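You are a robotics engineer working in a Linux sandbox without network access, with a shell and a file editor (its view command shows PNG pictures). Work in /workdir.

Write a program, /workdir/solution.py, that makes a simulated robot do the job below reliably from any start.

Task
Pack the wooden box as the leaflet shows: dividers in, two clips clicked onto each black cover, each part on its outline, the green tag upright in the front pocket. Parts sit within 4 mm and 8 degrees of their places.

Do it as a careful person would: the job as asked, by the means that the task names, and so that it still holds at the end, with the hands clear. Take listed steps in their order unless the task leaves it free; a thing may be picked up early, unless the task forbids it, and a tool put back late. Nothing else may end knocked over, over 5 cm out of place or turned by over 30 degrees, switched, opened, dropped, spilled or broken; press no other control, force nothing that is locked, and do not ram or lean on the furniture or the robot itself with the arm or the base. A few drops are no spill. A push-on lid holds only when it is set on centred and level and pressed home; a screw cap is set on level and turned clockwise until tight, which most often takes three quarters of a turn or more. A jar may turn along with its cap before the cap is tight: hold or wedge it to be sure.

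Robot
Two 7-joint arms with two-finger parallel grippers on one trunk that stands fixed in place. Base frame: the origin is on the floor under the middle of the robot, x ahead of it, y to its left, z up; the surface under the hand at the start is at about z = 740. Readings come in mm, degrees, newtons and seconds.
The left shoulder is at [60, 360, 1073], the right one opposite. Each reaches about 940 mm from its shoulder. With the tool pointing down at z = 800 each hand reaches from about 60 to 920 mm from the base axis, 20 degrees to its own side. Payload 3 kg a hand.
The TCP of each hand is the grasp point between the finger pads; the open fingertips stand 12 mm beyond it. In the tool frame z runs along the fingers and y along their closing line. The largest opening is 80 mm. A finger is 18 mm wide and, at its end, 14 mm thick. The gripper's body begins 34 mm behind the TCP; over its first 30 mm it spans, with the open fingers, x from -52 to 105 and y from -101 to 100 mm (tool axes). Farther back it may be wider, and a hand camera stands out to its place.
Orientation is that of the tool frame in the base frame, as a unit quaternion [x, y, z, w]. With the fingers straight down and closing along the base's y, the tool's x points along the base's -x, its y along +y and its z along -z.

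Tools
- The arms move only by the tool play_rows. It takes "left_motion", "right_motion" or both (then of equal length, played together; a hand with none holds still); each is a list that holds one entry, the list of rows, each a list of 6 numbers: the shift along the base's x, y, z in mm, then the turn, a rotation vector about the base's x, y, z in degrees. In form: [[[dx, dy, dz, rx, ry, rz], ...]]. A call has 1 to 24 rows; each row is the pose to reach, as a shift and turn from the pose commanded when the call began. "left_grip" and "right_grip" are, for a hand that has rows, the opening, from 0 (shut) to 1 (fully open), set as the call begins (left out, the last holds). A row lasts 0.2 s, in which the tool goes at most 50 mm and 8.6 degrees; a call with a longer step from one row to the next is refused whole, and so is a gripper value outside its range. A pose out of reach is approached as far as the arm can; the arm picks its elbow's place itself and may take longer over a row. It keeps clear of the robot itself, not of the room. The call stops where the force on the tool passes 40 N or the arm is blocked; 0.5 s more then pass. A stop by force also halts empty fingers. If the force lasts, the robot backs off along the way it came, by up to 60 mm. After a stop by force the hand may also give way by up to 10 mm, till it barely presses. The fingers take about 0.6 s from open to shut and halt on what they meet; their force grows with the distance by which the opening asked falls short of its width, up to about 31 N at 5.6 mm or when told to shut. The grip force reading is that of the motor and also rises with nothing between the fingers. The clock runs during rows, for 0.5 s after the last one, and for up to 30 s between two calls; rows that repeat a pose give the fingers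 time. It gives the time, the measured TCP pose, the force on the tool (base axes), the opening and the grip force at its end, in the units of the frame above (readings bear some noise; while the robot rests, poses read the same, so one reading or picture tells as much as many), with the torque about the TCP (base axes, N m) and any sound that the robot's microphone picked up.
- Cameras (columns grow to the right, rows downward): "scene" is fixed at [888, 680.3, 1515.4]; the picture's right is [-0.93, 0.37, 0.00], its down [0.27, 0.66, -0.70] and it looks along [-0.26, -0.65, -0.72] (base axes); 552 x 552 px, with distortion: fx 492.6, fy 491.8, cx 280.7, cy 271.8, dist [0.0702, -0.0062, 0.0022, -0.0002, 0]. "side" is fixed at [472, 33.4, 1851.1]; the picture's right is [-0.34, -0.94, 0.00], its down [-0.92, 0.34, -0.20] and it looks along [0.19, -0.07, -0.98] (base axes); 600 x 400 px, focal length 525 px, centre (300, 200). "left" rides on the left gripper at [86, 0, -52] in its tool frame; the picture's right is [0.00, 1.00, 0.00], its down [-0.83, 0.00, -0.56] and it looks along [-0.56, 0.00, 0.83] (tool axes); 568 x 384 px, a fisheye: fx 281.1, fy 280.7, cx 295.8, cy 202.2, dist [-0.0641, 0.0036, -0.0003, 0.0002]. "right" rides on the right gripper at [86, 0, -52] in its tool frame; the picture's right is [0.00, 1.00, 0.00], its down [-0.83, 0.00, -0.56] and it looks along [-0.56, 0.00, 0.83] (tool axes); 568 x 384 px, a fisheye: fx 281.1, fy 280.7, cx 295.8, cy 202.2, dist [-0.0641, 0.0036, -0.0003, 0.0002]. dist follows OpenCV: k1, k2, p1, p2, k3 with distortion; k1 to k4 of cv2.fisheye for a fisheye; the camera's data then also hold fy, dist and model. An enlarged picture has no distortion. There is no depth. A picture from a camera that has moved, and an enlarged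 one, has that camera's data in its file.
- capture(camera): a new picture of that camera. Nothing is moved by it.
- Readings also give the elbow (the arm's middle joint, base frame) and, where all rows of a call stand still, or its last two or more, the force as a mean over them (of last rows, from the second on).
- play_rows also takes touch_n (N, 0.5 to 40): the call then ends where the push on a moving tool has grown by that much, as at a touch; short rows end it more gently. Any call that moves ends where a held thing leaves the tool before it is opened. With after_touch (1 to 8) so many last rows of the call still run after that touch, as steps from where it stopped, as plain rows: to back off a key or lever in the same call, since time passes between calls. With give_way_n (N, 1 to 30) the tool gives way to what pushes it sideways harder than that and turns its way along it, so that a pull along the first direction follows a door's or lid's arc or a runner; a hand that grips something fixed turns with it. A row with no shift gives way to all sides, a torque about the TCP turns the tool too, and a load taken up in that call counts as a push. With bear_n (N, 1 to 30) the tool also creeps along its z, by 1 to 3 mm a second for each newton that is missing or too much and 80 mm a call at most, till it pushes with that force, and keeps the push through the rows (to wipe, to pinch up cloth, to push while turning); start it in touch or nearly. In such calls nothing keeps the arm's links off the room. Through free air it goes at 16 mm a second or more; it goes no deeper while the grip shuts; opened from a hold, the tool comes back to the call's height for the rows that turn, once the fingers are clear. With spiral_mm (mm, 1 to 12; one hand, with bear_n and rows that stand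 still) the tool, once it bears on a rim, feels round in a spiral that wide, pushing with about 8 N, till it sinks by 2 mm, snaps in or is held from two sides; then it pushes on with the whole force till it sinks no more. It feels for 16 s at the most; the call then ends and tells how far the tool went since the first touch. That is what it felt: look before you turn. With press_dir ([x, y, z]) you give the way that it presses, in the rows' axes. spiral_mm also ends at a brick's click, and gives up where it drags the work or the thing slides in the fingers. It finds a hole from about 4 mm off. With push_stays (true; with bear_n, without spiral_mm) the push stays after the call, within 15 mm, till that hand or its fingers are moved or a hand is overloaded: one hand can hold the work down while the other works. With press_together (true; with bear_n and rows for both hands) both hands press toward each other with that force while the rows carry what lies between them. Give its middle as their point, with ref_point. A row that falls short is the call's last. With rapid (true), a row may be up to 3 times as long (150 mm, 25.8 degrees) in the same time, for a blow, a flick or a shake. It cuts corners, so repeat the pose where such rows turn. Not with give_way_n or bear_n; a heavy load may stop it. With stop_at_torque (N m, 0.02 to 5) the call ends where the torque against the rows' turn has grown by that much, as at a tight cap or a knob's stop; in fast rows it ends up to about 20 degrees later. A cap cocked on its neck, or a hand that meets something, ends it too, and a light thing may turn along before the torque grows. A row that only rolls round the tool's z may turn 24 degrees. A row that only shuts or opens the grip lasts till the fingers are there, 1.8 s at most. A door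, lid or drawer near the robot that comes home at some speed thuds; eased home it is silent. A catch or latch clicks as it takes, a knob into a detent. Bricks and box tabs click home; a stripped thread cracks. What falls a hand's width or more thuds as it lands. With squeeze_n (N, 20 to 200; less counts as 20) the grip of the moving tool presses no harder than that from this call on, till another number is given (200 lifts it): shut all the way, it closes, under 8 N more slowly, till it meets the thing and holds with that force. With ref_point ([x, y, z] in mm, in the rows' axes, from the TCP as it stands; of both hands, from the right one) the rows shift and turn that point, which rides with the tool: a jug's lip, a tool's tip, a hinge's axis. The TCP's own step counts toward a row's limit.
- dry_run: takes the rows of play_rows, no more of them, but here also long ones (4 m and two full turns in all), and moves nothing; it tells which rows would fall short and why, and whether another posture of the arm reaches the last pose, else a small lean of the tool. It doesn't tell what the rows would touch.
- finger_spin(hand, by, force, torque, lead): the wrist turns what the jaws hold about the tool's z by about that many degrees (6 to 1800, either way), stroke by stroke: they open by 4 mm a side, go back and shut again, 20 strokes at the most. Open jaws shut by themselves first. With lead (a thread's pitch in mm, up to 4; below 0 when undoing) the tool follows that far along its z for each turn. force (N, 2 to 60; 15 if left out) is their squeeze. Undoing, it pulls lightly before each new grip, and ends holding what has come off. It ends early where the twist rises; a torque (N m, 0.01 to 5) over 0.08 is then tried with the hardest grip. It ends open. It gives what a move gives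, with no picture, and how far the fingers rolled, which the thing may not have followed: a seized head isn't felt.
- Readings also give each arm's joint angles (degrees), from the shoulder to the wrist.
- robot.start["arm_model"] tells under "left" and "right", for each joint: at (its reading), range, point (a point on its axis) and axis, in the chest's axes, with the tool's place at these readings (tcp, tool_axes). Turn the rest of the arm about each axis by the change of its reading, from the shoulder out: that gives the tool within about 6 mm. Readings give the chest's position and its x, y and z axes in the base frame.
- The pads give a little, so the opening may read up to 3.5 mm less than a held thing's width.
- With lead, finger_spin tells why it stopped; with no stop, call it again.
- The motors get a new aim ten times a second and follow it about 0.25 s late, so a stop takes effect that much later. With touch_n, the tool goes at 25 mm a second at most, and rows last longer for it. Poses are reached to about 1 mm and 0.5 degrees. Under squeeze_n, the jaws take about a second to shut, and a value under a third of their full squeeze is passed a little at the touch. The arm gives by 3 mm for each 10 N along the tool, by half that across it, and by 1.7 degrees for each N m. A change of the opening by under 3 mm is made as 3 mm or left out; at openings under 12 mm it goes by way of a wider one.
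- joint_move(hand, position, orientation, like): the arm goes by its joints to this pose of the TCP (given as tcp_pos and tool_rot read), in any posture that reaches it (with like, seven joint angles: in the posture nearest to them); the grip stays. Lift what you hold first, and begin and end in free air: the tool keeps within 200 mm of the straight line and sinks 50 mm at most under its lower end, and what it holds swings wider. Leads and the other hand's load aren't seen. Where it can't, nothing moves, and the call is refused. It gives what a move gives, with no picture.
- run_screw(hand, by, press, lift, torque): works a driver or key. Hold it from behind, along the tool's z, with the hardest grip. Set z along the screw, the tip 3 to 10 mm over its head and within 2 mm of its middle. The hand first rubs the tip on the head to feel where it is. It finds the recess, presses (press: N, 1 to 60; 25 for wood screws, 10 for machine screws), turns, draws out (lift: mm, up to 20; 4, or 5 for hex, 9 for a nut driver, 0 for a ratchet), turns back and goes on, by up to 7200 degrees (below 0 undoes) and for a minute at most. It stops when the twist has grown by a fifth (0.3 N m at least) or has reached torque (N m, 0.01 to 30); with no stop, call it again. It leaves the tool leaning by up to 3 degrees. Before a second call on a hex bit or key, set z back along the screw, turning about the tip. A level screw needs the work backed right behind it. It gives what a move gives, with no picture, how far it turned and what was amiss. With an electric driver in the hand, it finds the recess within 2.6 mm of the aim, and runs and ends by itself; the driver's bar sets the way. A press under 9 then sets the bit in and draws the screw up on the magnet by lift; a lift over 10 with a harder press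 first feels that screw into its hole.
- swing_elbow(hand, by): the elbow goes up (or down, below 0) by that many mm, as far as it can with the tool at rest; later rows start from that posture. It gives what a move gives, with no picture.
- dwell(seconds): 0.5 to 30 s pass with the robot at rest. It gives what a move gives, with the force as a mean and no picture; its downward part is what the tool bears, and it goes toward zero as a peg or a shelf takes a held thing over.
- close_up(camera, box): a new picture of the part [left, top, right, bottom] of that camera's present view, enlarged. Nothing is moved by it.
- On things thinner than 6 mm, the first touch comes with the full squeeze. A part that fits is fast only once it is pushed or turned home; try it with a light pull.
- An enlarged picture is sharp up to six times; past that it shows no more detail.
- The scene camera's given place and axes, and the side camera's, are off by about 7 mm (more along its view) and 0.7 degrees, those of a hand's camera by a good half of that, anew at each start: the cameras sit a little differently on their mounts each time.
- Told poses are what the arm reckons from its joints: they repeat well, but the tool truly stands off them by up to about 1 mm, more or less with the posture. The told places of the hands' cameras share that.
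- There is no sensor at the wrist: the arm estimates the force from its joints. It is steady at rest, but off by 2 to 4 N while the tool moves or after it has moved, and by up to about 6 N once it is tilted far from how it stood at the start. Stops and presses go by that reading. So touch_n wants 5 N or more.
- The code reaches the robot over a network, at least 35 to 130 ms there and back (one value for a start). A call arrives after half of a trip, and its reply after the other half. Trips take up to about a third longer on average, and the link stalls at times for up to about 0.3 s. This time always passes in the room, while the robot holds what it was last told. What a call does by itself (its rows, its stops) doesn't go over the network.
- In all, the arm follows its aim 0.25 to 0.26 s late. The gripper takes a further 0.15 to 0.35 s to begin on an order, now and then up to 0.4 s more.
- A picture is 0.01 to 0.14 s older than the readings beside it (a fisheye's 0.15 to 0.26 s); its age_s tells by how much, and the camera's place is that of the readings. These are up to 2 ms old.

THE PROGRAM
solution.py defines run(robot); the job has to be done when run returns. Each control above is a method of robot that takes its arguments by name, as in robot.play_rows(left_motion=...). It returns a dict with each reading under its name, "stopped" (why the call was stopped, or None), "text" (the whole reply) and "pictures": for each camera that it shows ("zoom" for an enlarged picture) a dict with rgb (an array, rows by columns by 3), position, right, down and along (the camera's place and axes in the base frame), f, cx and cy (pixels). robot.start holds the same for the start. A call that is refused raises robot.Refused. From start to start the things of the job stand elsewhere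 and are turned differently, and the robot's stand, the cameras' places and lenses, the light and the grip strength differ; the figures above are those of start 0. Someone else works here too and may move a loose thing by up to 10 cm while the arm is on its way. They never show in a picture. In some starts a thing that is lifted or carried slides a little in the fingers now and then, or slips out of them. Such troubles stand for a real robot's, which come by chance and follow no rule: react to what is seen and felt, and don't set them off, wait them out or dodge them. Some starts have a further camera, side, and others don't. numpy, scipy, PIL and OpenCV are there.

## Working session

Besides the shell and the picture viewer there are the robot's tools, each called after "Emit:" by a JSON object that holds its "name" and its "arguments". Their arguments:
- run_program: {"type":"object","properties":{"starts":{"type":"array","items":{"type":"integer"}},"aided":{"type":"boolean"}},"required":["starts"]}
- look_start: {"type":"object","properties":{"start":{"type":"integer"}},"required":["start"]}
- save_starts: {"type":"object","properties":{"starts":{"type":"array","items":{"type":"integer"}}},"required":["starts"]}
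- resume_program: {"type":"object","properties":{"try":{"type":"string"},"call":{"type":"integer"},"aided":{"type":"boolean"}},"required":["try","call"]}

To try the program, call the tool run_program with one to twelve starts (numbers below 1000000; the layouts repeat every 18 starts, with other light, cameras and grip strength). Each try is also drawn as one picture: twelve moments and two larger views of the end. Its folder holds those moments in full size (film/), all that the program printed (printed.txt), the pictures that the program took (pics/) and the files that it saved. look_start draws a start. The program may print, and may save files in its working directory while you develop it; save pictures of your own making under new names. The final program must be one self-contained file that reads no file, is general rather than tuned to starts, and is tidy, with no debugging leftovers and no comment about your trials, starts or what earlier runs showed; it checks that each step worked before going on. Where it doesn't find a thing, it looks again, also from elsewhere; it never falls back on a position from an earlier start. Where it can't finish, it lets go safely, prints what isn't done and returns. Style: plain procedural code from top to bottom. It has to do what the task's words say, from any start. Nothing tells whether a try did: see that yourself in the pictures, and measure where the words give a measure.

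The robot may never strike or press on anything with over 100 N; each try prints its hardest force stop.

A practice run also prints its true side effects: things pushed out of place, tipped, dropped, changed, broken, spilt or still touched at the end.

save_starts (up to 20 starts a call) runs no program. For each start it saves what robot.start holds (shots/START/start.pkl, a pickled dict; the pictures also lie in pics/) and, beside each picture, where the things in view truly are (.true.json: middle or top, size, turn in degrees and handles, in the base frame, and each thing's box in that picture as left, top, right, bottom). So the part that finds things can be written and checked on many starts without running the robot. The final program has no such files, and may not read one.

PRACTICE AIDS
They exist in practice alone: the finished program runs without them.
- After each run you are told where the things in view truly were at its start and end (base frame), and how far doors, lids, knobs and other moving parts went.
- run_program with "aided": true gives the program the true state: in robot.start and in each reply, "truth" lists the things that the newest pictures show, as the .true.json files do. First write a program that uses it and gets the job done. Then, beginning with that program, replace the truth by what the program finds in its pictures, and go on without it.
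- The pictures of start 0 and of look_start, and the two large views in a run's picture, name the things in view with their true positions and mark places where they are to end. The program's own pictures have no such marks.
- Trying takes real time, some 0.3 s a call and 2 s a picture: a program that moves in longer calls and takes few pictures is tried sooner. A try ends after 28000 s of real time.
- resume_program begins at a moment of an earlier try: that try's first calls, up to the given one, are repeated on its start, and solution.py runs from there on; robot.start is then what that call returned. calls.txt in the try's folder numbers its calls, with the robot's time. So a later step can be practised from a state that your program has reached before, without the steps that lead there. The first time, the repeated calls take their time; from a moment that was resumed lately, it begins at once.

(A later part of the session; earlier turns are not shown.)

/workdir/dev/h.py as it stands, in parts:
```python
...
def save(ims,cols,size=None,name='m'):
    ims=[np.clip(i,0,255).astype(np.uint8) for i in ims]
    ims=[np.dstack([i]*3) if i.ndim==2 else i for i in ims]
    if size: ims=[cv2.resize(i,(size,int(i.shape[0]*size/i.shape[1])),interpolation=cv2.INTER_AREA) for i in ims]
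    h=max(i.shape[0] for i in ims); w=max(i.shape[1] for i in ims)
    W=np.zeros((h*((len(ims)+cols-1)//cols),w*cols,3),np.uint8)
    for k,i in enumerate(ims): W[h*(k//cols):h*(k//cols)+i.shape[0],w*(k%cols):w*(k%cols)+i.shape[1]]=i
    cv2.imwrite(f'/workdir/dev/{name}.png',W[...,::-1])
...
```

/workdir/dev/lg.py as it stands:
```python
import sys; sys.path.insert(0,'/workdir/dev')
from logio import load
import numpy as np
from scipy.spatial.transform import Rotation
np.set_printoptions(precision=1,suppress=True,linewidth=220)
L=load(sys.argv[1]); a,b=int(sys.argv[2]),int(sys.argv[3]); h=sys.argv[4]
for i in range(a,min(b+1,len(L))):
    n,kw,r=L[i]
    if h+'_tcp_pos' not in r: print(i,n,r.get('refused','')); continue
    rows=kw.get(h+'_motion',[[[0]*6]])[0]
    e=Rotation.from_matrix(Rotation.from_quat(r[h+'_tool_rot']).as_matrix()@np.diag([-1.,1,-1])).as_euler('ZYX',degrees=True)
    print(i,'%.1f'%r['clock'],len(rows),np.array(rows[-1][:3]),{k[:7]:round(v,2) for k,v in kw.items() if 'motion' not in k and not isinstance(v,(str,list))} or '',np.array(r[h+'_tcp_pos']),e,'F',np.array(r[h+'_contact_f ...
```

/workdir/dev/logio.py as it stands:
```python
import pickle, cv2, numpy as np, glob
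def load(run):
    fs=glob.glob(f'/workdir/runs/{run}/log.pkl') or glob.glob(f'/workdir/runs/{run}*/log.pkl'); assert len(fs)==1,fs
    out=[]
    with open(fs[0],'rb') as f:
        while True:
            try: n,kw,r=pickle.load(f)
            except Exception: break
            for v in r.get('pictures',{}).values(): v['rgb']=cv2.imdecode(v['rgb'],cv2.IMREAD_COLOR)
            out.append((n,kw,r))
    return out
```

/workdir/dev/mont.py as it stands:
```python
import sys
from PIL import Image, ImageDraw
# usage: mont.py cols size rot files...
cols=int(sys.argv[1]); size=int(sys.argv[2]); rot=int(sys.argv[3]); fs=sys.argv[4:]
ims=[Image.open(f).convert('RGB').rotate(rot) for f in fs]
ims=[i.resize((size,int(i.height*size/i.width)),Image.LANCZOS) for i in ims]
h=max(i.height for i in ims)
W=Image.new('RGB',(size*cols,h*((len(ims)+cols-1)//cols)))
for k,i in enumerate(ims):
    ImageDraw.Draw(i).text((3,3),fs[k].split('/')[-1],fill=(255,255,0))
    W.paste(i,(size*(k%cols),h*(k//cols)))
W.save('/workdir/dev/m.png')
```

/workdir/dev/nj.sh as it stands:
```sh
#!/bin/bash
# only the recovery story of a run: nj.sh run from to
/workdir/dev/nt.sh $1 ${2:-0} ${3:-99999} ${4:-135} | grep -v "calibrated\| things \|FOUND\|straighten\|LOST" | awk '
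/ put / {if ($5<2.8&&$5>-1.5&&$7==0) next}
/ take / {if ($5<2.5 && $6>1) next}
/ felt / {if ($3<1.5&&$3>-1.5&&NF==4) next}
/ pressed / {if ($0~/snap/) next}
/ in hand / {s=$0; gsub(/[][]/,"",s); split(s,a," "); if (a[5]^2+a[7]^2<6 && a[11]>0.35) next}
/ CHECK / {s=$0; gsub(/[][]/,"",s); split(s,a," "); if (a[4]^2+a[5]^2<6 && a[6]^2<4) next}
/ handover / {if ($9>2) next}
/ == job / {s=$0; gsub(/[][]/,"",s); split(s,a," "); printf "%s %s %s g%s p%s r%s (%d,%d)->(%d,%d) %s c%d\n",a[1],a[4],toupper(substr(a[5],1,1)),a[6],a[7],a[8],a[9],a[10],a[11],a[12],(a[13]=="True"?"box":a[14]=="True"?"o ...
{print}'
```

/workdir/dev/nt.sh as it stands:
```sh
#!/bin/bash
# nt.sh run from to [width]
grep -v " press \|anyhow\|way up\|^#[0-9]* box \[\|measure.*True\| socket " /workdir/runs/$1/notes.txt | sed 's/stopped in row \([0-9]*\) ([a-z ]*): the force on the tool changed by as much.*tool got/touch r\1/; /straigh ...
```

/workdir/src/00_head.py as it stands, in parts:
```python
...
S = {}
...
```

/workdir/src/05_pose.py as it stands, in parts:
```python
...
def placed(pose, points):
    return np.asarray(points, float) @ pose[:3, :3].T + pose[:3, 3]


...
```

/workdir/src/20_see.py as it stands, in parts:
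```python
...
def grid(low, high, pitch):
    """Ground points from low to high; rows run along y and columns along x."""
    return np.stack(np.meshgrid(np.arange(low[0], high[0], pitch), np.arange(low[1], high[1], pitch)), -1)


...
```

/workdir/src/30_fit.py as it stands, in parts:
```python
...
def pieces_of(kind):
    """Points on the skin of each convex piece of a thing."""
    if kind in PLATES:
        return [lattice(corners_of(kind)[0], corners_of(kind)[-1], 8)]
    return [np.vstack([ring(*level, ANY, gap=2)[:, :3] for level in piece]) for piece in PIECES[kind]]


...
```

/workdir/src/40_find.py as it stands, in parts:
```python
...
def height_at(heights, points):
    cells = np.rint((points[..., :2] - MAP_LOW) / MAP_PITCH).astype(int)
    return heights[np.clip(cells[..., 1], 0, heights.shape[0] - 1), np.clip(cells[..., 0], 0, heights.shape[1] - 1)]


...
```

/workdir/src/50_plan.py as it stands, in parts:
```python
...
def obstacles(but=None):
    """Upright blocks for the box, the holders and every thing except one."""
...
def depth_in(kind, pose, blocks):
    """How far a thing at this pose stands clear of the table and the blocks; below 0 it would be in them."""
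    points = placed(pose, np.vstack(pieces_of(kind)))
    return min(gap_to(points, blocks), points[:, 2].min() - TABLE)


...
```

View /workdir/dev/m.png

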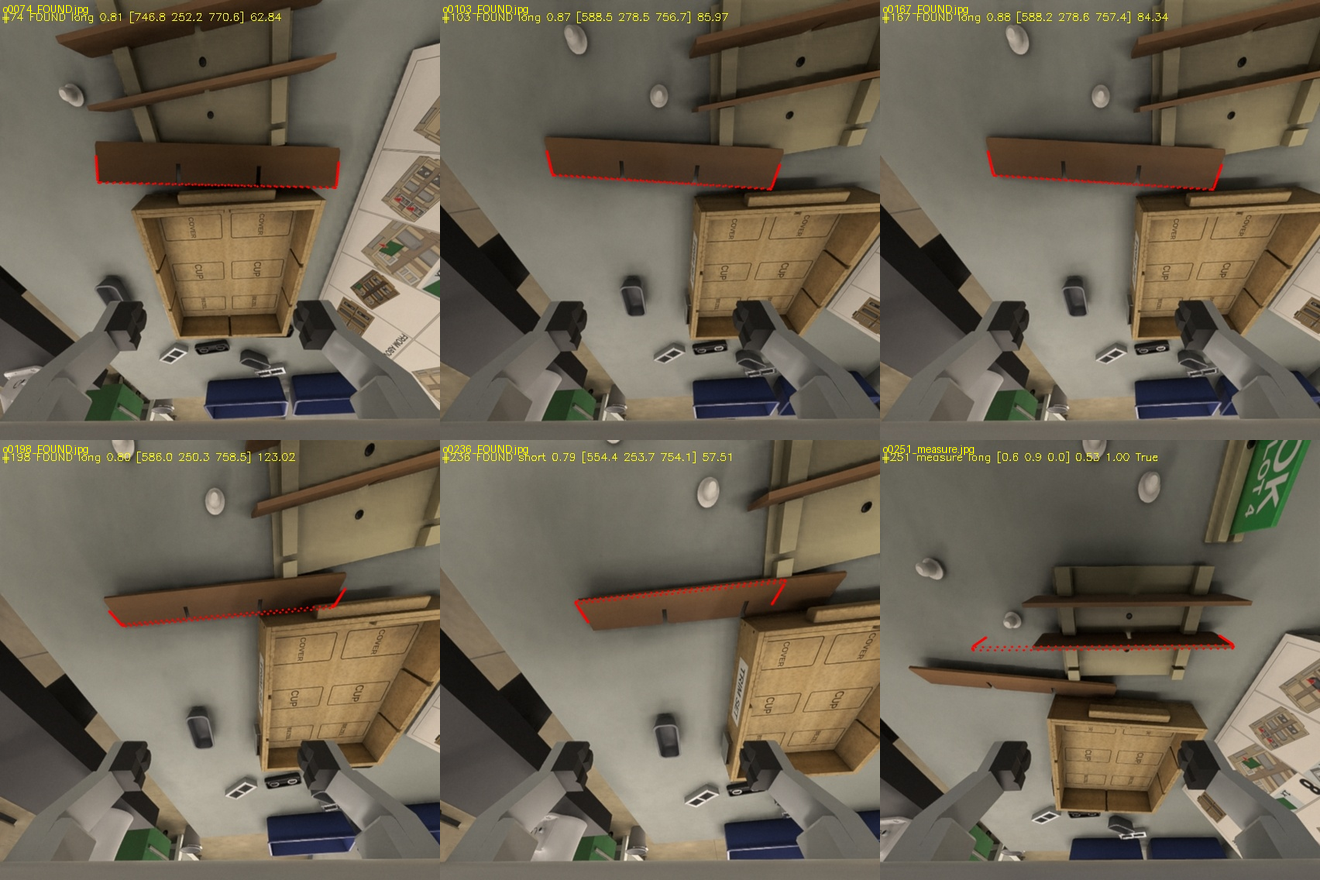

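```bash
cd /workdir; bash dev/nt.sh 022_start152 79 300 200; ls runs/022_start152 | grep "^o0[12]" | tr '\n' ' '; python dev/mont.py 2 600 0 runs/022_start152/o0183_FOUND.jpg runs/022_start152/o0210_FOUND.jpg
```

```text
#79 take short left 0.40 3.30 -0.10
#81 stop left stopped in row 7 (left hand): the held thing left the tool; the commanded pose is now the measured one [652.8 169.4 857.0] for [603.9 -32.7 857.0]
#81 LOST short [680.6 158.6 812.9]
#99 FOUND short 0.91 [690.0 205.4 761.5] 90.00
#99 == job short left 0 0 0 [693.7 175.0] [593.5 -61.0] True False 5.94
#110 take short left -0.30 3.30 0.60
#120 put short left -0.10 0.70 0
#127 felt 0.50 1.50
#128 == job short left 10 0 0 [689.5 228.4] [695.2 130.9] False True 71.00
#138 take short left -2.43 44.90 0.60
#152 handover [-0.9 -0.3 -0.5 -0.0 0.2 -0.2] 3.30 [1.2, 0.3, 0.9]
#161 put short right 6.30 5.90 0
#183 FOUND short 0.75 [694.3 132.5 776.5] 5.43
#183 == job short left 0 0 0 [696.5 132.6] [685.5 -88.1] True False 9.41
#190 take short left 0.23 3.30 2.30
#192 stop left stopped in row 4 (left hand): the held thing left the tool; the commanded pose is now the measured one [664.1 120.0 856.6] for [693.8 -59.3 857.0]
#192 LOST short [697.9 116.8 815.6]
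#210 FOUND short 0.96 [703.2 72.2 742.0] 90.00
#237 things
#248 FOUND short 0.96 [703.2 71.9 742.0] 90.00
#275 things
#286 FOUND short 0.90 [703.1 72.0 742.0] 90.00
#287 straighten left [58.2, 46.7, -56.7, 73.7, 38.5, 79.0, 44.1]
#288 straightened left [14.2, -7.4, -9.3, 130.0, -0.3, 67.1, 5.3] None
o0103_measure.jpg o0105_measure.jpg o0113_box.jpg o0173_box.jpg o0183_FOUND.jpg o0200_box.jpg o0210_FOUND.jpg o0237_box.jpg o0248_FOUND.jpg o0275_box.jpg o0286_FOUND.jpg 
```

```bash
cd /workdir; awk -F'[# ]' '$2>=150 && $2<=232' runs/022_start154/notes.txt | grep -v "anyhow\| press \|as much as was asked" | cut -c1-330; python dev/lg.py 022_start154 199 210 left | cut -c1-150;  python dev/lg.py 022_start154 199 210 right | cut -c1-150
```

```text
#150 felt 0.50 9.10
#151 == job cover right 0 0 0 [466.5 -237.0] [666.1 57.6] True False 9.23
#157 measure cover [-1.2 2.5 0.7] 0.16 1.00 False
#165 box [1.6 -1.1 -0.4] 0.59 0.35
#174 FOUND cover 0.85 [522.3 -270.3 747.5] 0.00
#174 == job cover right 0 0 0 [710.2 -327.8] [668.3 56.9] True False 10.09
#178 measure cover [1.0 -0.6 0.1] 0.63 1.00 True
#182 take cover right 0.00 9.90 0.70
#185 in hand cover [0.1 -0.3 0.1 0.0 -0.1 0.2] 0.66 0.71 0.69
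#186 box [-1.2 0.2 -0.0] 0.74 0.42
#193 put cover right 0.36 -0.50 0
#199 box [0.8 -1.2 -0.2] 0.70 0.81
#200 measure cover [-0.9 1.2 -0.2] 0.61 1.00 True
#200 CHECK cover [-1.3 -0.9 0.0] -0.18
#200 == job cover left 0 0 0 [522.3 -270.3] [778.2 56.8] True False 18.65
#204 stop left stopped in row 23 (left hand): the force on the tool passed its limit at 40 N (the readings are from after the stop) (hand on the other arm); the commanded pose is now the measured one [519.4 -246.8 1039.6] for [522.3 -270.3 1013.9] [40.7, 46.5, 21.6, 55.8, -15.0, 80.5, 28.2]
#205 measure cover [-2.4 1.8 0.6] 0.58 1.00 True
#206 stop left stopped in row 5 (right hand): the force on the tool passed its limit at 40 N (the readings are from after the stop) (hand on the other arm); the commanded pose is now the measured one [527.6 -265.6 1031.1] for [519.9 -268.5 819.0] [40.1, 48.6, 22.8, 54.8, -14.3, 75.4, 24.6]
#207 measure cover [0.9 4.4 0.5] 0.67 1.00 True
#208 stop left stopped in row 5 (left hand): the force on the tool passed its limit at 40 N (the readings are from after the stop); the commanded pose is now the measured one [522.3 -262.3 1012.5] for [520.8 -264.1 819.0] [42.4, 50.7, 20.8, 52.7, -15.7, 78.5, 28.5]
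#209 measure cover [2.6 -4.9 -0.6] 0.82 1.00 True
#214 take cover left 0.20 9.90 0.50
#217 in hand cover [-0.2 -0.1 -0.1 0.1 -0.1 0.1] 0.58 0.71 1.86
#218 box [-0.1 1.8 0.5] 0.77 0.41
#225 put cover left 0.52 -0.10 0
#231 box [0.0 0.6 0.1] 0.77 0.59
#232 measure cover [-0.5 -0.5 -0.3] 0.64 1.00 True
#232 CHECK cover [0.5 -0.5 0.0] -0.32
#232 == job clip left 0 0 0 [549.7 303.3] [642.4 59.0] True False 11.51
199 capture 
200 close_up 
201 442.0 1 [0 0 0]  [ 469.7  441.1 1039.3] [ 0.3 10.2 -0.2] F [ 0.5 -1.9 -0.1] w 0.0  
202 443.2 1 [0 0 0]  [ 469.8  440.5 1039.5] [ 0.2 10.2 -0.2] F [ 0.2 -2.3 -1.1] w 0.0  
203 444.7 2 [0. 0. 0.] {'left_gr': 1.0} [ 469.6  441.  1039.4] [ 0.3 10.2 -0.2] F [-0.1 -1.9 -1.4] w 79.5  
204 449.8 24 [  52.3 -710.3  -26.1]  [ 519.4 -246.8 1039.6] [-30.4   0.7  -0.4] F [-1.9  4.2  0.9] w 79.5  stopped in row 23 (left hand):
205 close_up 
206 451.3 15 [   0.5  -21.7 -220.6]  [ 527.6 -265.6 1031.1] [-33.6  -2.5  -4.2] F [-1.1 -0.8 -0.7] w 79.5  stopped in row 5 (right hand):
207 close_up 
208 452.9 14 [  -6.8    1.5 -212.1]  [ 522.3 -262.3 1012.5] [-30.6  -0.2  -0.8] F [-1.4 -0.5  1.6] w 79.5  stopped in row 5 (left hand): 
209 close_up 
210 454.9 2 [0. 0. 0.] {'left_gr': 0.0} [ 523.2 -261.6 1012.5] [-30.3  -0.3  -0.4] F [ 0.1 -2.6  0.7] w 0.0  
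199 capture 
200 close_up 
201 442.0 24 [-211.7 -453.6  150. ]  [ 488.8 -396.  1039.1] [0.2 8.9 0. ] F [0.1 1.4 0.2] w 79.8  
202 443.2 3 [-20.5 -43.9   0. ]  [ 469.1 -440.3 1039.4] [ 0.1 10.   0. ] F [ 0.  -0.6  1.4] w 79.8  
203 444.7 1 [0 0 0] {'left_gr': 1.0} [ 469.2 -440.1 1039.4] [ 0.1 10.   0. ] F [ 0.  -0.6  1.5] w 79.8  
204 449.8 1 [0 0 0]  [ 469.1 -441.5 1038.5] [ 0.  10.   0.2] F [ 2.2 -5.1 -4.1] w 79.8  stopped in row 23 (left hand):
205 close_up 
206 451.3 1 [0 0 0]  [ 467.2 -451.4 1033.6] [-2.3 10.8  1.5] F [ 0.9 -0.6  1.8] w 79.8  stopped in row 5 (right hand):
207 close_up 
208 452.9 1 [0 0 0]  [ 467.  -453.4 1032. ] [-2.6 11.   0.9] F [ 0.6 -1.   1.4] w 79.8  stopped in row 5 (left hand): 
209 close_up 
210 454.9 1 [0 0 0] {'left_gr': 0.0} [ 467.1 -453.1 1032. ] [-2.5 11.   0.8] F [ 0.6 -0.7  1.2] w 79.8  
```

```bash
cd /workdir; cat > dev/top.py <<'E'
from h import *
import h
def state(run,n):
    S.clear(); S.update(pickle.load(open(f'/workdir/runs/{run}/state%04d.pkl'%n,'rb'))); S['room']=S['room'].astype(float)
def top(extra=(),lo=(300,-350),hi=(1000,550)):
    k=1.0; g=grid(lo,hi,1/k); im=np.full(g.shape[:2]+(3,),255,np.uint8); H=height_at(S['room'],g); im[H>0]=(200,200,255)
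    def px(p): return np.rint((p[:,:2]-lo)*k).astype(np.int32)
    for pose,half,t in sorted(obstacles(),key=lambda b:b[2]):
        c=int(np.clip(240-(t-740)*3,0,255)); cv2.fillConvexPoly(im,px(placed(pose,[(a*half[0],b*half[1],0) for a,b in((-1,-1),(1,-1),(1,1),(-1,1))])),(c,c,c))
    for t in [t for t in S['things'] if t['step'] is None]+[dict(kind=a,pose=b) for a,b in extra]:
        cv2.polylines(im,[cv2.convexHull(px(placed(t['pose'],np.vstack(pieces_of(t['kind'])))))],True,(255,0,0) if 'step' in t else (0,160,0),1)
    return im[::-1].copy()
E
cd dev; python - <<'E'
from top import *
ims=[]
state('022_start152',210); ims.append(top())
t=[t for t in S['things'] if t['kind']=='short' and t['step'] is None][0]
print(t['pose'].round(2), depth_in('short',t['pose'],obstacles(but=t)))
state('022_start150',74); ims.append(top())
ims+= [cv2.imread('../runs/022_start152/o0210_FOUND.jpg')[...,::-1]]
save(ims,3,460)
E
```

```text
[[ -0.99  -0.     0.14 699.98]
 [  0.14  -0.     0.99  49.41]
 [  0.     1.     0.   742.  ]
 [  0.     0.     0.     1.  ]] 0.0
```

View /workdir/dev/m.png

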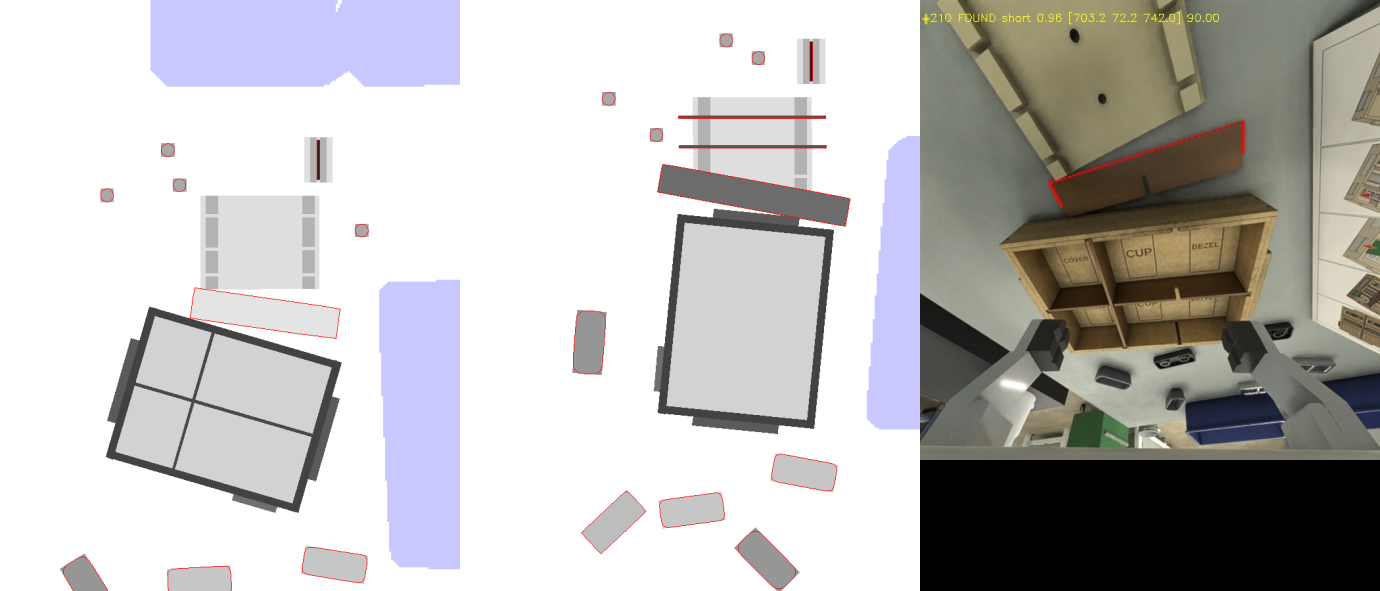

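```bash
cd /workdir; for d in runs/016* runs/019* runs/022*; do awk -v r=$(basename $d) '/== job/{s=$0; gsub(/[][]/,"",s); split(s,a," "); x=a[9]; y=a[10]; ex=a[11]; ey=a[12]; n++} / LOST /{s=$0; gsub(/[][]/,"",s); split(s,a," "); printf "%s %s %s d=%d of %d z=%d\n", r,a[1],a[3],sqrt((a[4]-x)^2+(a[5]-y)^2),sqrt((ex-x)^2+(ey-y)^2),a[6]}' $d/notes.txt; done | awk '{c[$1]++; if(c[$1]<=5) print}'; for s in 146 148 151; do echo == $s; bash dev/nj.sh 022_start$s 0 9000 120 | grep -v " g0 p0 r0 .* box c[0-9]\{1,2\}$" | head -32; done
```

```text
016_start126 #135 short d=75 of 334 z=812
016_start126 #245 short d=50 of 296 z=812
016_start126 #409 clip d=0 of 299 z=806
016_start128 #342 clip d=146 of 416 z=821
016_start131 #414 cup d=43 of 382 z=811
016_start132 #357 clip d=1 of 358 z=797
016_start132 #545 bezel d=60 of 363 z=813
016_start132 #562 bezel d=99 of 328 z=813
016_start133 #329 clip d=294 of 377 z=821
019_start142 #67 long d=202 of 244 z=813
019_start142 #641 tag d=268 of 545 z=813
019_start142 #1307 tag d=100 of 101 z=801
022_start146 #56 long d=29 of 180 z=813
022_start146 #390 clip d=250 of 330 z=821
022_start148 #187 clip d=153 of 329 z=821
022_start150 #56 long d=42 of 220 z=813
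022_start151 #534 bezel d=196 of 245 z=812
022_start151 #580 bezel d=59 of 232 z=812
022_start152 #81 short d=62 of 298 z=812
022_start152 #192 short d=15 of 220 z=815
== 146
#46 things
#56 stop left stopped in row 5 (left hand): the held thing left the tool; the commanded pose is now the measured one [68
#74 == drag long left [-97.4 -0.0 0.0] [697.1 224.3 776.2] [-5.7 17.2 0.0]
#82 felt 0.03 24.17 -1.20
#102 long R g2 p0 r0 (696,248)->(694,230) over c94
#130 handover [0.1 1.8 -3.5 -0.3 0.1 0.6] 0.00 [-3.7, 5.3, 2.8]
#134 stop right None [397.9 284.4 945.5] for [360.0 345.0 813.5]
#146 stop right None [360.1 345.5 943.4] for [270.1 191.4 990.0]
#148 stop right None [360.0 345.5 943.1] for [394.1 126.3 990.0]
#150 stop right None [360.0 345.5 943.2] for [392.5 273.9 990.0]
#152 stop right None [360.1 345.5 943.2] for [444.0 -254.0 1040.0]
#154 stop left None [462.2 433.3 1040.9] for [339.4 317.0 1040.0]
#156 stop left None [462.3 433.3 1040.9] for [354.8 273.0 956.7]
#158 stop left None [462.3 433.3 1040.9] for [393.8 295.5 956.7]
#160 stop left None [462.4 432.5 1040.0] for [380.9 336.2 956.7]
#162 stop right None [359.8 345.4 941.9] for [444.0 -254.0 1040.0]
#166 stop left None [502.0 316.7 1039.8] for [343.9 284.5 1039.8]
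#168 stop left None [502.0 316.6 1039.9] for [352.0 247.1 956.7]
#170 stop left None [502.0 316.6 1039.9] for [392.7 266.3 956.7]
#172 stop left None [502.0 316.6 1039.9] for [383.3 307.9 956.7]
#174 stop right None [358.9 344.3 981.6] for [443.9 -254.0 1040.0]
#176 stop left None [503.3 316.3 1051.1] for [327.7 369.6 1015.8]
#178 stop left None [503.3 316.3 1051.1] for [363.3 346.0 956.7]
#180 stop left None [503.3 316.3 1051.1] for [395.6 377.3 956.7]
#182 stop left None [503.3 316.3 1051.1] for [373.4 413.6 956.7]
#183 long R g12 p0 r0 (384,252)->(694,230) over c70
#184 stop left None [503.3 316.3 1051.1] for [470.0 440.0 1040.0]
#186 stop right None [359.3 344.6 981.8] for [361.0 170.9 813.5]
#188 stop right None [359.2 344.7 981.7] for [361.0 170.9 784.0]
#226 measure long [25.3 -0.6 0.1] 0.27 1.00 False
#262 put long left 13.70 -1.00 0
#351 cover R g0 p0 r5 (713,-158)->(745,-8) box c26
== 148
#46 things
#150 cover R g0 p0 r9 (736,-114)->(556,182) box c27
#187 stop left stopped in row 11 (left hand): the held thing left the tool; the commanded pose is now the measured one [
#215 in hand clip [-0.1 1.9 -0.1 0.0 -0.0 -0.0] 0.27 0.48 5.92
#287 CHECK cover [-2.4 0.5 0.0] -0.66
#330 clip L g1 p0 r0 (522,280)->(440,266) over c73
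#357 stop right None [443.1 255.4 955.2] for [440.0 266.2 796.5]
#358 in hand clip [1.7 0.5 0.6 0.0 0.0 0.0] 0.23 0.32 2.79
#366 put clip right 3.90 0.60 0
#370 stop right None [439.9 267.1 930.3] for [455.8 -119.8 1040.0]
#373 stop left None [467.6 417.6 1040.3] for [440.0 266.2 821.5]
#376 stop left None [467.6 417.8 1040.2] for [447.6 299.1 839.0]
#377 stop left None [466.4 411.7 1028.0] for [463.9 395.7 999.4]
#378 stop left None [466.6 411.4 1027.1] for [464.5 400.6 1007.5]
#378 take clip left 265.60 28.50 1.20
#380 stop left None [466.6 411.4 1027.1] for [466.6 411.4 1087.1]
#381 stop right None [440.0 267.0 931.0] for [463.6 -290.5 1040.0]
#383 stop left None [466.7 412.1 1027.6] for [400.4 349.0 990.0]
#385 stop left None [466.7 412.1 1027.6] for [367.2 213.0 990.0]
#387 stop left None [466.7 412.1 1027.6] for [510.1 250.2 990.0]
#389 stop right None [439.7 266.7 930.8] for [463.7 -290.5 1040.0]
#391 stop left None [466.7 412.1 1027.6] for [411.6 278.8 1027.6]
#393 stop left None [466.7 412.1 1027.6] for [432.6 231.9 876.0]
#395 stop left None [466.7 412.1 1027.6] for [473.0 251.7 868.0]
#397 stop left None [466.7 412.1 1027.6] for [463.0 293.1 868.0]
#399 stop right None [439.7 266.8 930.9] for [463.6 -290.6 1040.0]
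#401 stop left None [466.7 412.1 1027.6] for [441.7 266.7 821.5]
#404 stop left None [466.0 410.8 1027.6] for [446.3 294.2 829.7]
#405 stop left None [466.0 410.8 1027.6] for [462.2 388.6 986.6]
#406 stop left None [466.0 410.8 1027.6] for [464.1 399.7 1007.1]
#406 take clip left 266.10 28.50 -0.10
#408 stop left None [466.0 410.8 1027.6] for [466.0 410.8 1087.6]
== 151
#45 things
#136 cover R g0 p0 r9 (571,-251)->(662,75) box c25
#163 cover R g0 p0 r9 (768,-236)->(520,-225) aside c71
#308 CHECK cover [-2.5 -1.7 0.0] -0.13
#308 CHECK cover [-2.5 -1.7 0.0] -0.13
#458 cup R g0 p0 r-13 (590,-440)->(767,-29) box c48
#473 stop right None [765.7 -27.7 835.6] for [770.7 -25.0 834.6]
#474 stop right None [765.8 -27.3 810.4] for [767.2 -27.0 788.9]
#475 stop right None [763.7 -28.3 792.2] for [767.2 -27.0 787.5]
#475 put cup right 11.07 -0.20 0
#481 stop right None [766.3 -27.9 835.5] for [769.5 -25.5 835.0]
#484 stop right None [766.9 -26.9 831.1] for [770.6 -25.5 789.0]
#485 stop right None [766.4 -27.8 812.8] for [768.8 -26.2 808.2]
#485 put cup right 31.68 -0.10 0
#503 CHECK cup [4.9 0.5 -0.0] -0.19
#503 CHECK cup [4.9 0.5 -0.0] -0.19
#503 cup R g1 p0 r0 (769,-29)->(769,-24) box c58
#534 stop right stopped in row 12 (right hand): the held thing left the tool; the commanded pose is now the measured one
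#580 stop right stopped in row 8 (right hand): the held thing left the tool; the commanded pose is now the measured one 
#600 measure bezel [-1.0 2.3 0.0] 0.15 1.00 False
#604 take bezel right 0.60 0.00 0.20
```

```bash
cd /workdir && wc -l src/*.py && cat src/00_head.py src/05_pose.py src/10_arm.py
```

```text
   87 src/00_head.py
  101 src/05_pose.py
  121 src/10_arm.py
  109 src/20_see.py
  199 src/30_fit.py
  213 src/40_find.py
  137 src/45_fallen.py
  308 src/50_plan.py
  647 src/60_do.py
   54 src/70_run.py
 1976 total
"""Packs the trim set into the wooden box in the order of the leaflet. Lengths in mm, angles in degrees."""
import contextlib
import functools
import itertools

import cv2
import numpy as np
from scipy import ndimage
from scipy.optimize import least_squares
from scipy.spatial.distance import cdist
from scipy.spatial.transform import Rotation

SIDE = {"left": 1, "right": -1}
OTHER = {"left": "right", "right": "left"}
ARM_LENGTH = 719.0
DOWN = np.diag([-1.0, 1.0, -1.0])
TABLE = 740.0
WORK_LOW, WORK_HIGH = (290.0, -760.0), (1000.0, 680.0)
MEETING = (520.0, 0.0, 950.0)
TOTE = 76.0
LEAFLET_SLOPE = 1.25
MAP_LOW, MAP_HIGH, MAP_PITCH = (200.0, -850.0), (1150.0, 850.0), 3.0

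# The box in its own frame: the origin is the middle of its floor and the pocket is toward -y.
FLOOR = 10.0
RIM = 48.0
BOX_INNER = (141.0, 108.0)
BOX_SEAM = (146.0, 113.0)
BOX_OUTER = (152.0, 119.0)
COLUMN = {"cover": -96.0, "cup": 0.0, "bezel": 96.0}
ROWS = (-55.0, 55.0)
CROSS_SLOTS = (-48.0, 48.0)
POCKET = (85.0, -122.5, 10.0)

# The things in their own frames: the origin is the middle of the foot.
SIZE = {kind: np.array(size, float) for kind, size in dict(
    long=(290, 4, 46), short=(224, 4, 46), tag=(60, 4, 64),
    cover=(42, 96, 15), bezel=(44, 96, 17), cup=(44, 96, 30), clip=(20, 20, 24)).items()}
COUNT = dict(long=1, short=2, tag=1, cover=2, bezel=2, cup=2, clip=4)
DIVIDERS = ("long", "short")
PLATES = DIVIDERS + ("tag",)
NOTCHES = dict(long=[(-48, 24, 43), (48, 24, 43)], short=[(0, 3, 22)])
PRINT = ((-19, 0, 36), (19, 0, 56))

# The convex pieces of the other things, each spanned by level rings: half width, half length, corner radius, height.
PIECES = dict(
    cover=[[(20.6, 47.3, 8.5, 0), (21, 47.9, 8.1, 14)]],
    bezel=[[(21.6, 47.2, 2, 0), (21.6, 47.2, 2, 17)]],
    cup=[[(14, 39.5, 7, 0), (17, 43.5, 10, 3.5), (22.1, 47.7, 14, 25.5), (22.1, 47.7, 14, 30)]],
    clip=[[(r, r, r, z) for r, z in piece] for piece in (((7.6, 0), (8, 6)), ((9.8, 5), (9.8, 6.4)), ((5, 5), (5.9, 11), (5.9, 19.5), (2.8, 24)))])

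# The ways in which things come to rest, as turns from upright about their own x and y.
UPRIGHT, FLAT, UPTURNED, SIDEWAYS, CUP_SIDE, CLIP_SIDE = (0, 0), (90, 0), (0, 180), (0, 90), (0, 84), (0, 105)
RESTS = dict(long=[FLAT], short=[FLAT], tag=[FLAT, SIDEWAYS], cover=[SIDEWAYS], bezel=[SIDEWAYS],
             cup=[CUP_SIDE, UPTURNED], clip=[CLIP_SIDE, UPTURNED])

# The ranges of brightness, warmth and rosiness, against the table, that each material shows.
BROWN = ((-2.0, 1.0), (0.25, 0.9), (0.068, 0.2))
MATERIAL = dict(long=BROWN, short=BROWN, tag=((-2.0, 1.0), (-0.4, 0.5), (-1.5, -0.1)), cover=((-9.0, -0.5), (-0.15, 0.18), (-0.1, 0.3)),
                cup=((-1.6, 1.0), (-0.16, -0.015), (0.015, 0.08)), bezel=((-1.2, 2.0), (-0.13, 0.08), (0.014, 0.08)),
                clip=((-1.4, 2.0), (-0.03, 0.19), (0.013, 0.08)))

RACK_FOOT = 6.0
RACK_BARS, RACK_BAR_TOP = (-73.5, 73.5), 14.5
SOCKETS = (-24.0, 24.0)
SOCKET_FLOOR, SOCKET_TOP = 8.9, 13.0

# The leaflet's steps: what goes where in the box, and its turn there.
STEPS = ([("long", (0, 0, 0), 0)] + [("short", (x, 0, 0), 90) for x in CROSS_SLOTS]
         + [("cover", (COLUMN["cover"], y, 0), 0) for y in ROWS]
         + [("clip", (COLUMN["cover"], y + socket, SOCKET_FLOOR), 0) for y in ROWS for socket in SOCKETS]
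         + [(kind, (COLUMN[kind], y, 0), 0) for kind in ("cup", "bezel") for y in ROWS] + [("tag", POCKET, 0)])

RETRIES = ((0, 0), (0, 0), (1.3, 0), (-1.3, 0), (0, 1.3), (0, -1.3))
MARK = 50.0
ANY, DARK, LIGHT, LINE = 0, 1, -1, 2

S = {}


class Stuck(Exception):
    """The job can't go on."""


class Lost(Exception):
    """The carried thing has left the fingers."""


# ------------------------------------------------------------------ poses

def framed(p, axes):
    pose = np.eye(4)
    pose[:3, :3], pose[:3, 3] = axes, p
    return pose


def pose_at(p, yaw=0.0):
    return framed(p, Rotation.from_euler("z", yaw, degrees=True).as_matrix())


def tool_at(p, yaw, pitch=0.0, roll=0.0):
    """The tool pointing down, its camera behind it as seen along `yaw`, leaning ahead by `pitch`."""
    return pose_at(p, yaw) @ nudge([0, 0, 0, roll, -pitch, 0]) @ framed([0, 0, 0], DOWN)


def nudge(change):
    """The pose for a shift and a rotation vector."""
    return framed(change[:3], Rotation.from_rotvec(change[3:], degrees=True).as_matrix())


def change_of(start, end):
    """The shift and rotation vector, in the base's axes, from one pose to another."""
    return np.r_[end[:3, 3] - start[:3, 3], Rotation.from_matrix(end[:3, :3] @ start[:3, :3].T).as_rotvec(degrees=True)]


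def shifted(pose, by):
    return framed(pose[:3, 3] + by, pose[:3, :3])


def raised(pose, by):
    return shifted(pose, [0, 0, by])


def placed(pose, points):
    return np.asarray(points, float) @ pose[:3, :3].T + pose[:3, 3]


def within(pose, points):
    return (np.asarray(points, float) - pose[:3, 3]) @ pose[:3, :3]


def yaw_of(pose):
    return np.degrees(np.arctan2(pose[1, 0], pose[0, 0]))


def tilt_of(pose):
    return np.degrees(np.arccos(np.clip(pose[2, 2], -1, 1)))


def wrap(angle, period=360.0):
    return (angle + period / 2) % period - period / 2


def seat_of(step):
    """Where a step's thing belongs, in the box's frame."""
    return pose_at(*STEPS[step][1:])


def packed(*kinds):
    return [thing for thing in S["things"] if thing["step"] is not None and thing["kind"] in kinds]


def steps_left():
    return [step for step in range(len(STEPS)) if all(thing["step"] != step for thing in S["things"])]


def lying(rest):
    return nudge([0, 0, 0, *rest, 0])


def middle_of(kind, pose):
    return placed(pose, [0, 0, SIZE[kind][2] / 2])


def resting(kind, rest):
    """The pose of a thing that rests in this way on the level 0, with its middle over the origin."""
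    pose = raised(lying(rest), -placed(lying(rest), np.vstack(pieces_of(kind)))[:, 2].min())
    return shifted(pose, middle_of(kind, pose) * [-1, -1, 0])


def level_frame(kind, pose):
    """A level frame at a thing's middle, turned as its length lies."""
    if kind in PLATES:
        axis = 0 if abs(pose[2, 0]) < 0.7 else 2
    else:
        axis = 2 if kind == "clip" and 30 < tilt_of(pose) < 150 else 1
    return pose_at(middle_of(kind, pose), np.degrees(np.arctan2(pose[1, axis], pose[0, axis])) - 90 * (axis == 1))


def lattice(low, high, gap=4.0):
    axes = [np.linspace(a, b, int(np.ceil(abs(b - a) / gap)) + 1) for a, b in zip(low, high)]
    return np.stack(np.meshgrid(*axes), -1).reshape(-1, 3)


def corners_of(kind):
    x, y, z = SIZE[kind] / [2, 2, 1]
    return np.array([(a, b, c) for a in (-x, x) for b in (-y, y) for c in (0, z)])


# ------------------------------------------------------------------ moving the arms

def tool_pose(hand):
    return framed(S["read"][hand + "_tcp_pos"], Rotation.from_quat(S["read"][hand + "_tool_rot"]).as_matrix())


def width(hand):
    return S["read"][hand + "_width"]


def push(hand):
    return S["read"][hand + "_contact_force"][2]


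def holding(hand, way):
    return max(1, way["span"] - 4 - way["slack"]) < width(hand) < way["span"] + 3.5 + way["slack"]


def load_of(hand):
    """What this hand carries, if anything: the thing, the way it is gripped and its pose in the tool's frame."""
    return S["load"] if S["load"] and S["load"]["hand"] == hand else None


def bearing(hand, p):
    """The direction of p as seen from the hand's shoulder."""
    d = np.asarray(p)[:2] - S["shoulder"][hand][:2]
    return np.degrees(np.arctan2(d[1], d[0]))


def nearer_hand(p):
    return min(SIDE, key=lambda hand: np.linalg.norm(S["shoulder"][hand] - p))


def easy_yaw(hand, p):
    """The yaw that puts the last joint in the middle of its range."""
    return bearing(hand, p) - SIDE[hand] * 50


def angles(hand, pose):
    """Yaw, pitch and roll of a tool pose; the yaw is the whole turn that the wrist would take."""
    z, w = Rotation.from_matrix(pose[:3, :3] @ DOWN).as_quat()[2:]
    yaw, middle = np.degrees(2 * np.arctan2(z, w)), easy_yaw(hand, pose[:3, 3])
    roll, pitch = change_of(framed([0, 0, 0], DOWN), pose_at([0, 0, 0], -yaw) @ pose)[3:5]
    return np.array([middle + wrap(yaw - middle), -pitch, roll])


def reach_left(hand, pose):
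    """How far the arm could still stretch at this tool pose."""
    d = S["shoulder"][hand] - placed(pose, [0, 0, -207])
    height = d @ pose[:3, 2]
    return ARM_LENGTH - np.hypot(np.linalg.norm(d - height * pose[:3, 2]) - 88, height)


def in_reach(hand, pose):
    """The pose, drawn back toward the shoulder if the arm is too short for it."""
    back = -pose_at([0, 0, 0], bearing(hand, pose[:3, 3]))[:3, 0]
    for _ in range(200):
        if reach_left(hand, pose) < 3:
            pose = shifted(pose, 2 * back)
    return pose


def between(hand, start, end, step):
    """Tool poses along the straight way from one pose to another, easing in and out."""
    a, b = np.r_[start[:3, 3], angles(hand, start)], np.r_[end[:3, 3], angles(hand, end)]
    count = int(max(1, np.ceil(np.linalg.norm((b - a)[:3]) / step), np.ceil(np.linalg.norm((b - a)[3:]) / 7)))
    shares = np.arange(1, count + 1) / count
    if count >= 4:
        shares = np.r_[(0.4 + np.arange(count) * (count - 0.8) / (count - 1)) / count, 1.0]
    return [tool_at(q[:3], *q[3:]) for q in a + np.outer(shares, b - a)]


def play(hand, poses, **options):
    """Play tool poses as rows; False if the arm was stopped or fell short."""
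    for first in range(0, len(poses), 24):
        part = poses[first:first + 24]
        rows = np.round([change_of(S["aim"][hand], pose) for pose in part], 3).tolist()
        S["read"] = S["robot"].play_rows(**{hand + "_motion": [rows]}, **options)
        S["heard"] += S["read"].get("heard", "")
        stopped = S["read"]["stopped"] or "out of reach" in S["read"]["text"]
        S["aim"][hand] = tool_pose(hand) if stopped or "bear_n" in options else part[-1]
        if stopped:
            note("stop", hand, S["read"]["stopped"], tool_pose(hand)[:3, 3], "for", part[-1][:3, 3], S["read"][hand + "_joint angles"])
        if load_of(hand) and not holding(hand, S["load"]["way"]):
            raise Lost
        if stopped:
            return False
    return True


def move(hand, pose, step=35.0, rest=0, **options):
    """Go straight to a pose, `step` mm a row at the most, then hold still for `rest` rows."""
    return play(hand, between(hand, S["aim"][hand], pose, step) + [pose] * rest, **options)


def set_grip(hand, opening):
    play(hand, [S["aim"][hand]] * 2, **{hand + "_grip": opening / 80})


def trimmed(hand, pose):
    """The pose to command so that the tool, which lags its aim a little, comes to `pose`."""
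    lag = change_of(tool_pose(hand), S["aim"][hand])
    return framed(pose[:3, 3] + lag[:3], nudge(lag)[:3, :3] @ pose[:3, :3])


def settle(hand, pose):
    """Bring the measured tool pose onto a nearby pose."""
    for _ in range(3):
        miss = change_of(tool_pose(hand), pose)
        if np.abs(miss[:3]).max() > 0.2 or np.abs(miss[3:]).max() > 0.2:
            move(hand, trimmed(hand, pose), step=8, rest=1)


def lower(hand, pose, step=2.0):
    """Go down to a pose slowly and stop at a touch; gives how far above it the tool ended."""
    goal = trimmed(hand, pose)
    if not move(hand, goal, step=step, touch_n=8):
        move(hand, goal, step=1.0, touch_n=8)
    return tool_pose(hand)[2, 3] - pose[2, 3]
```

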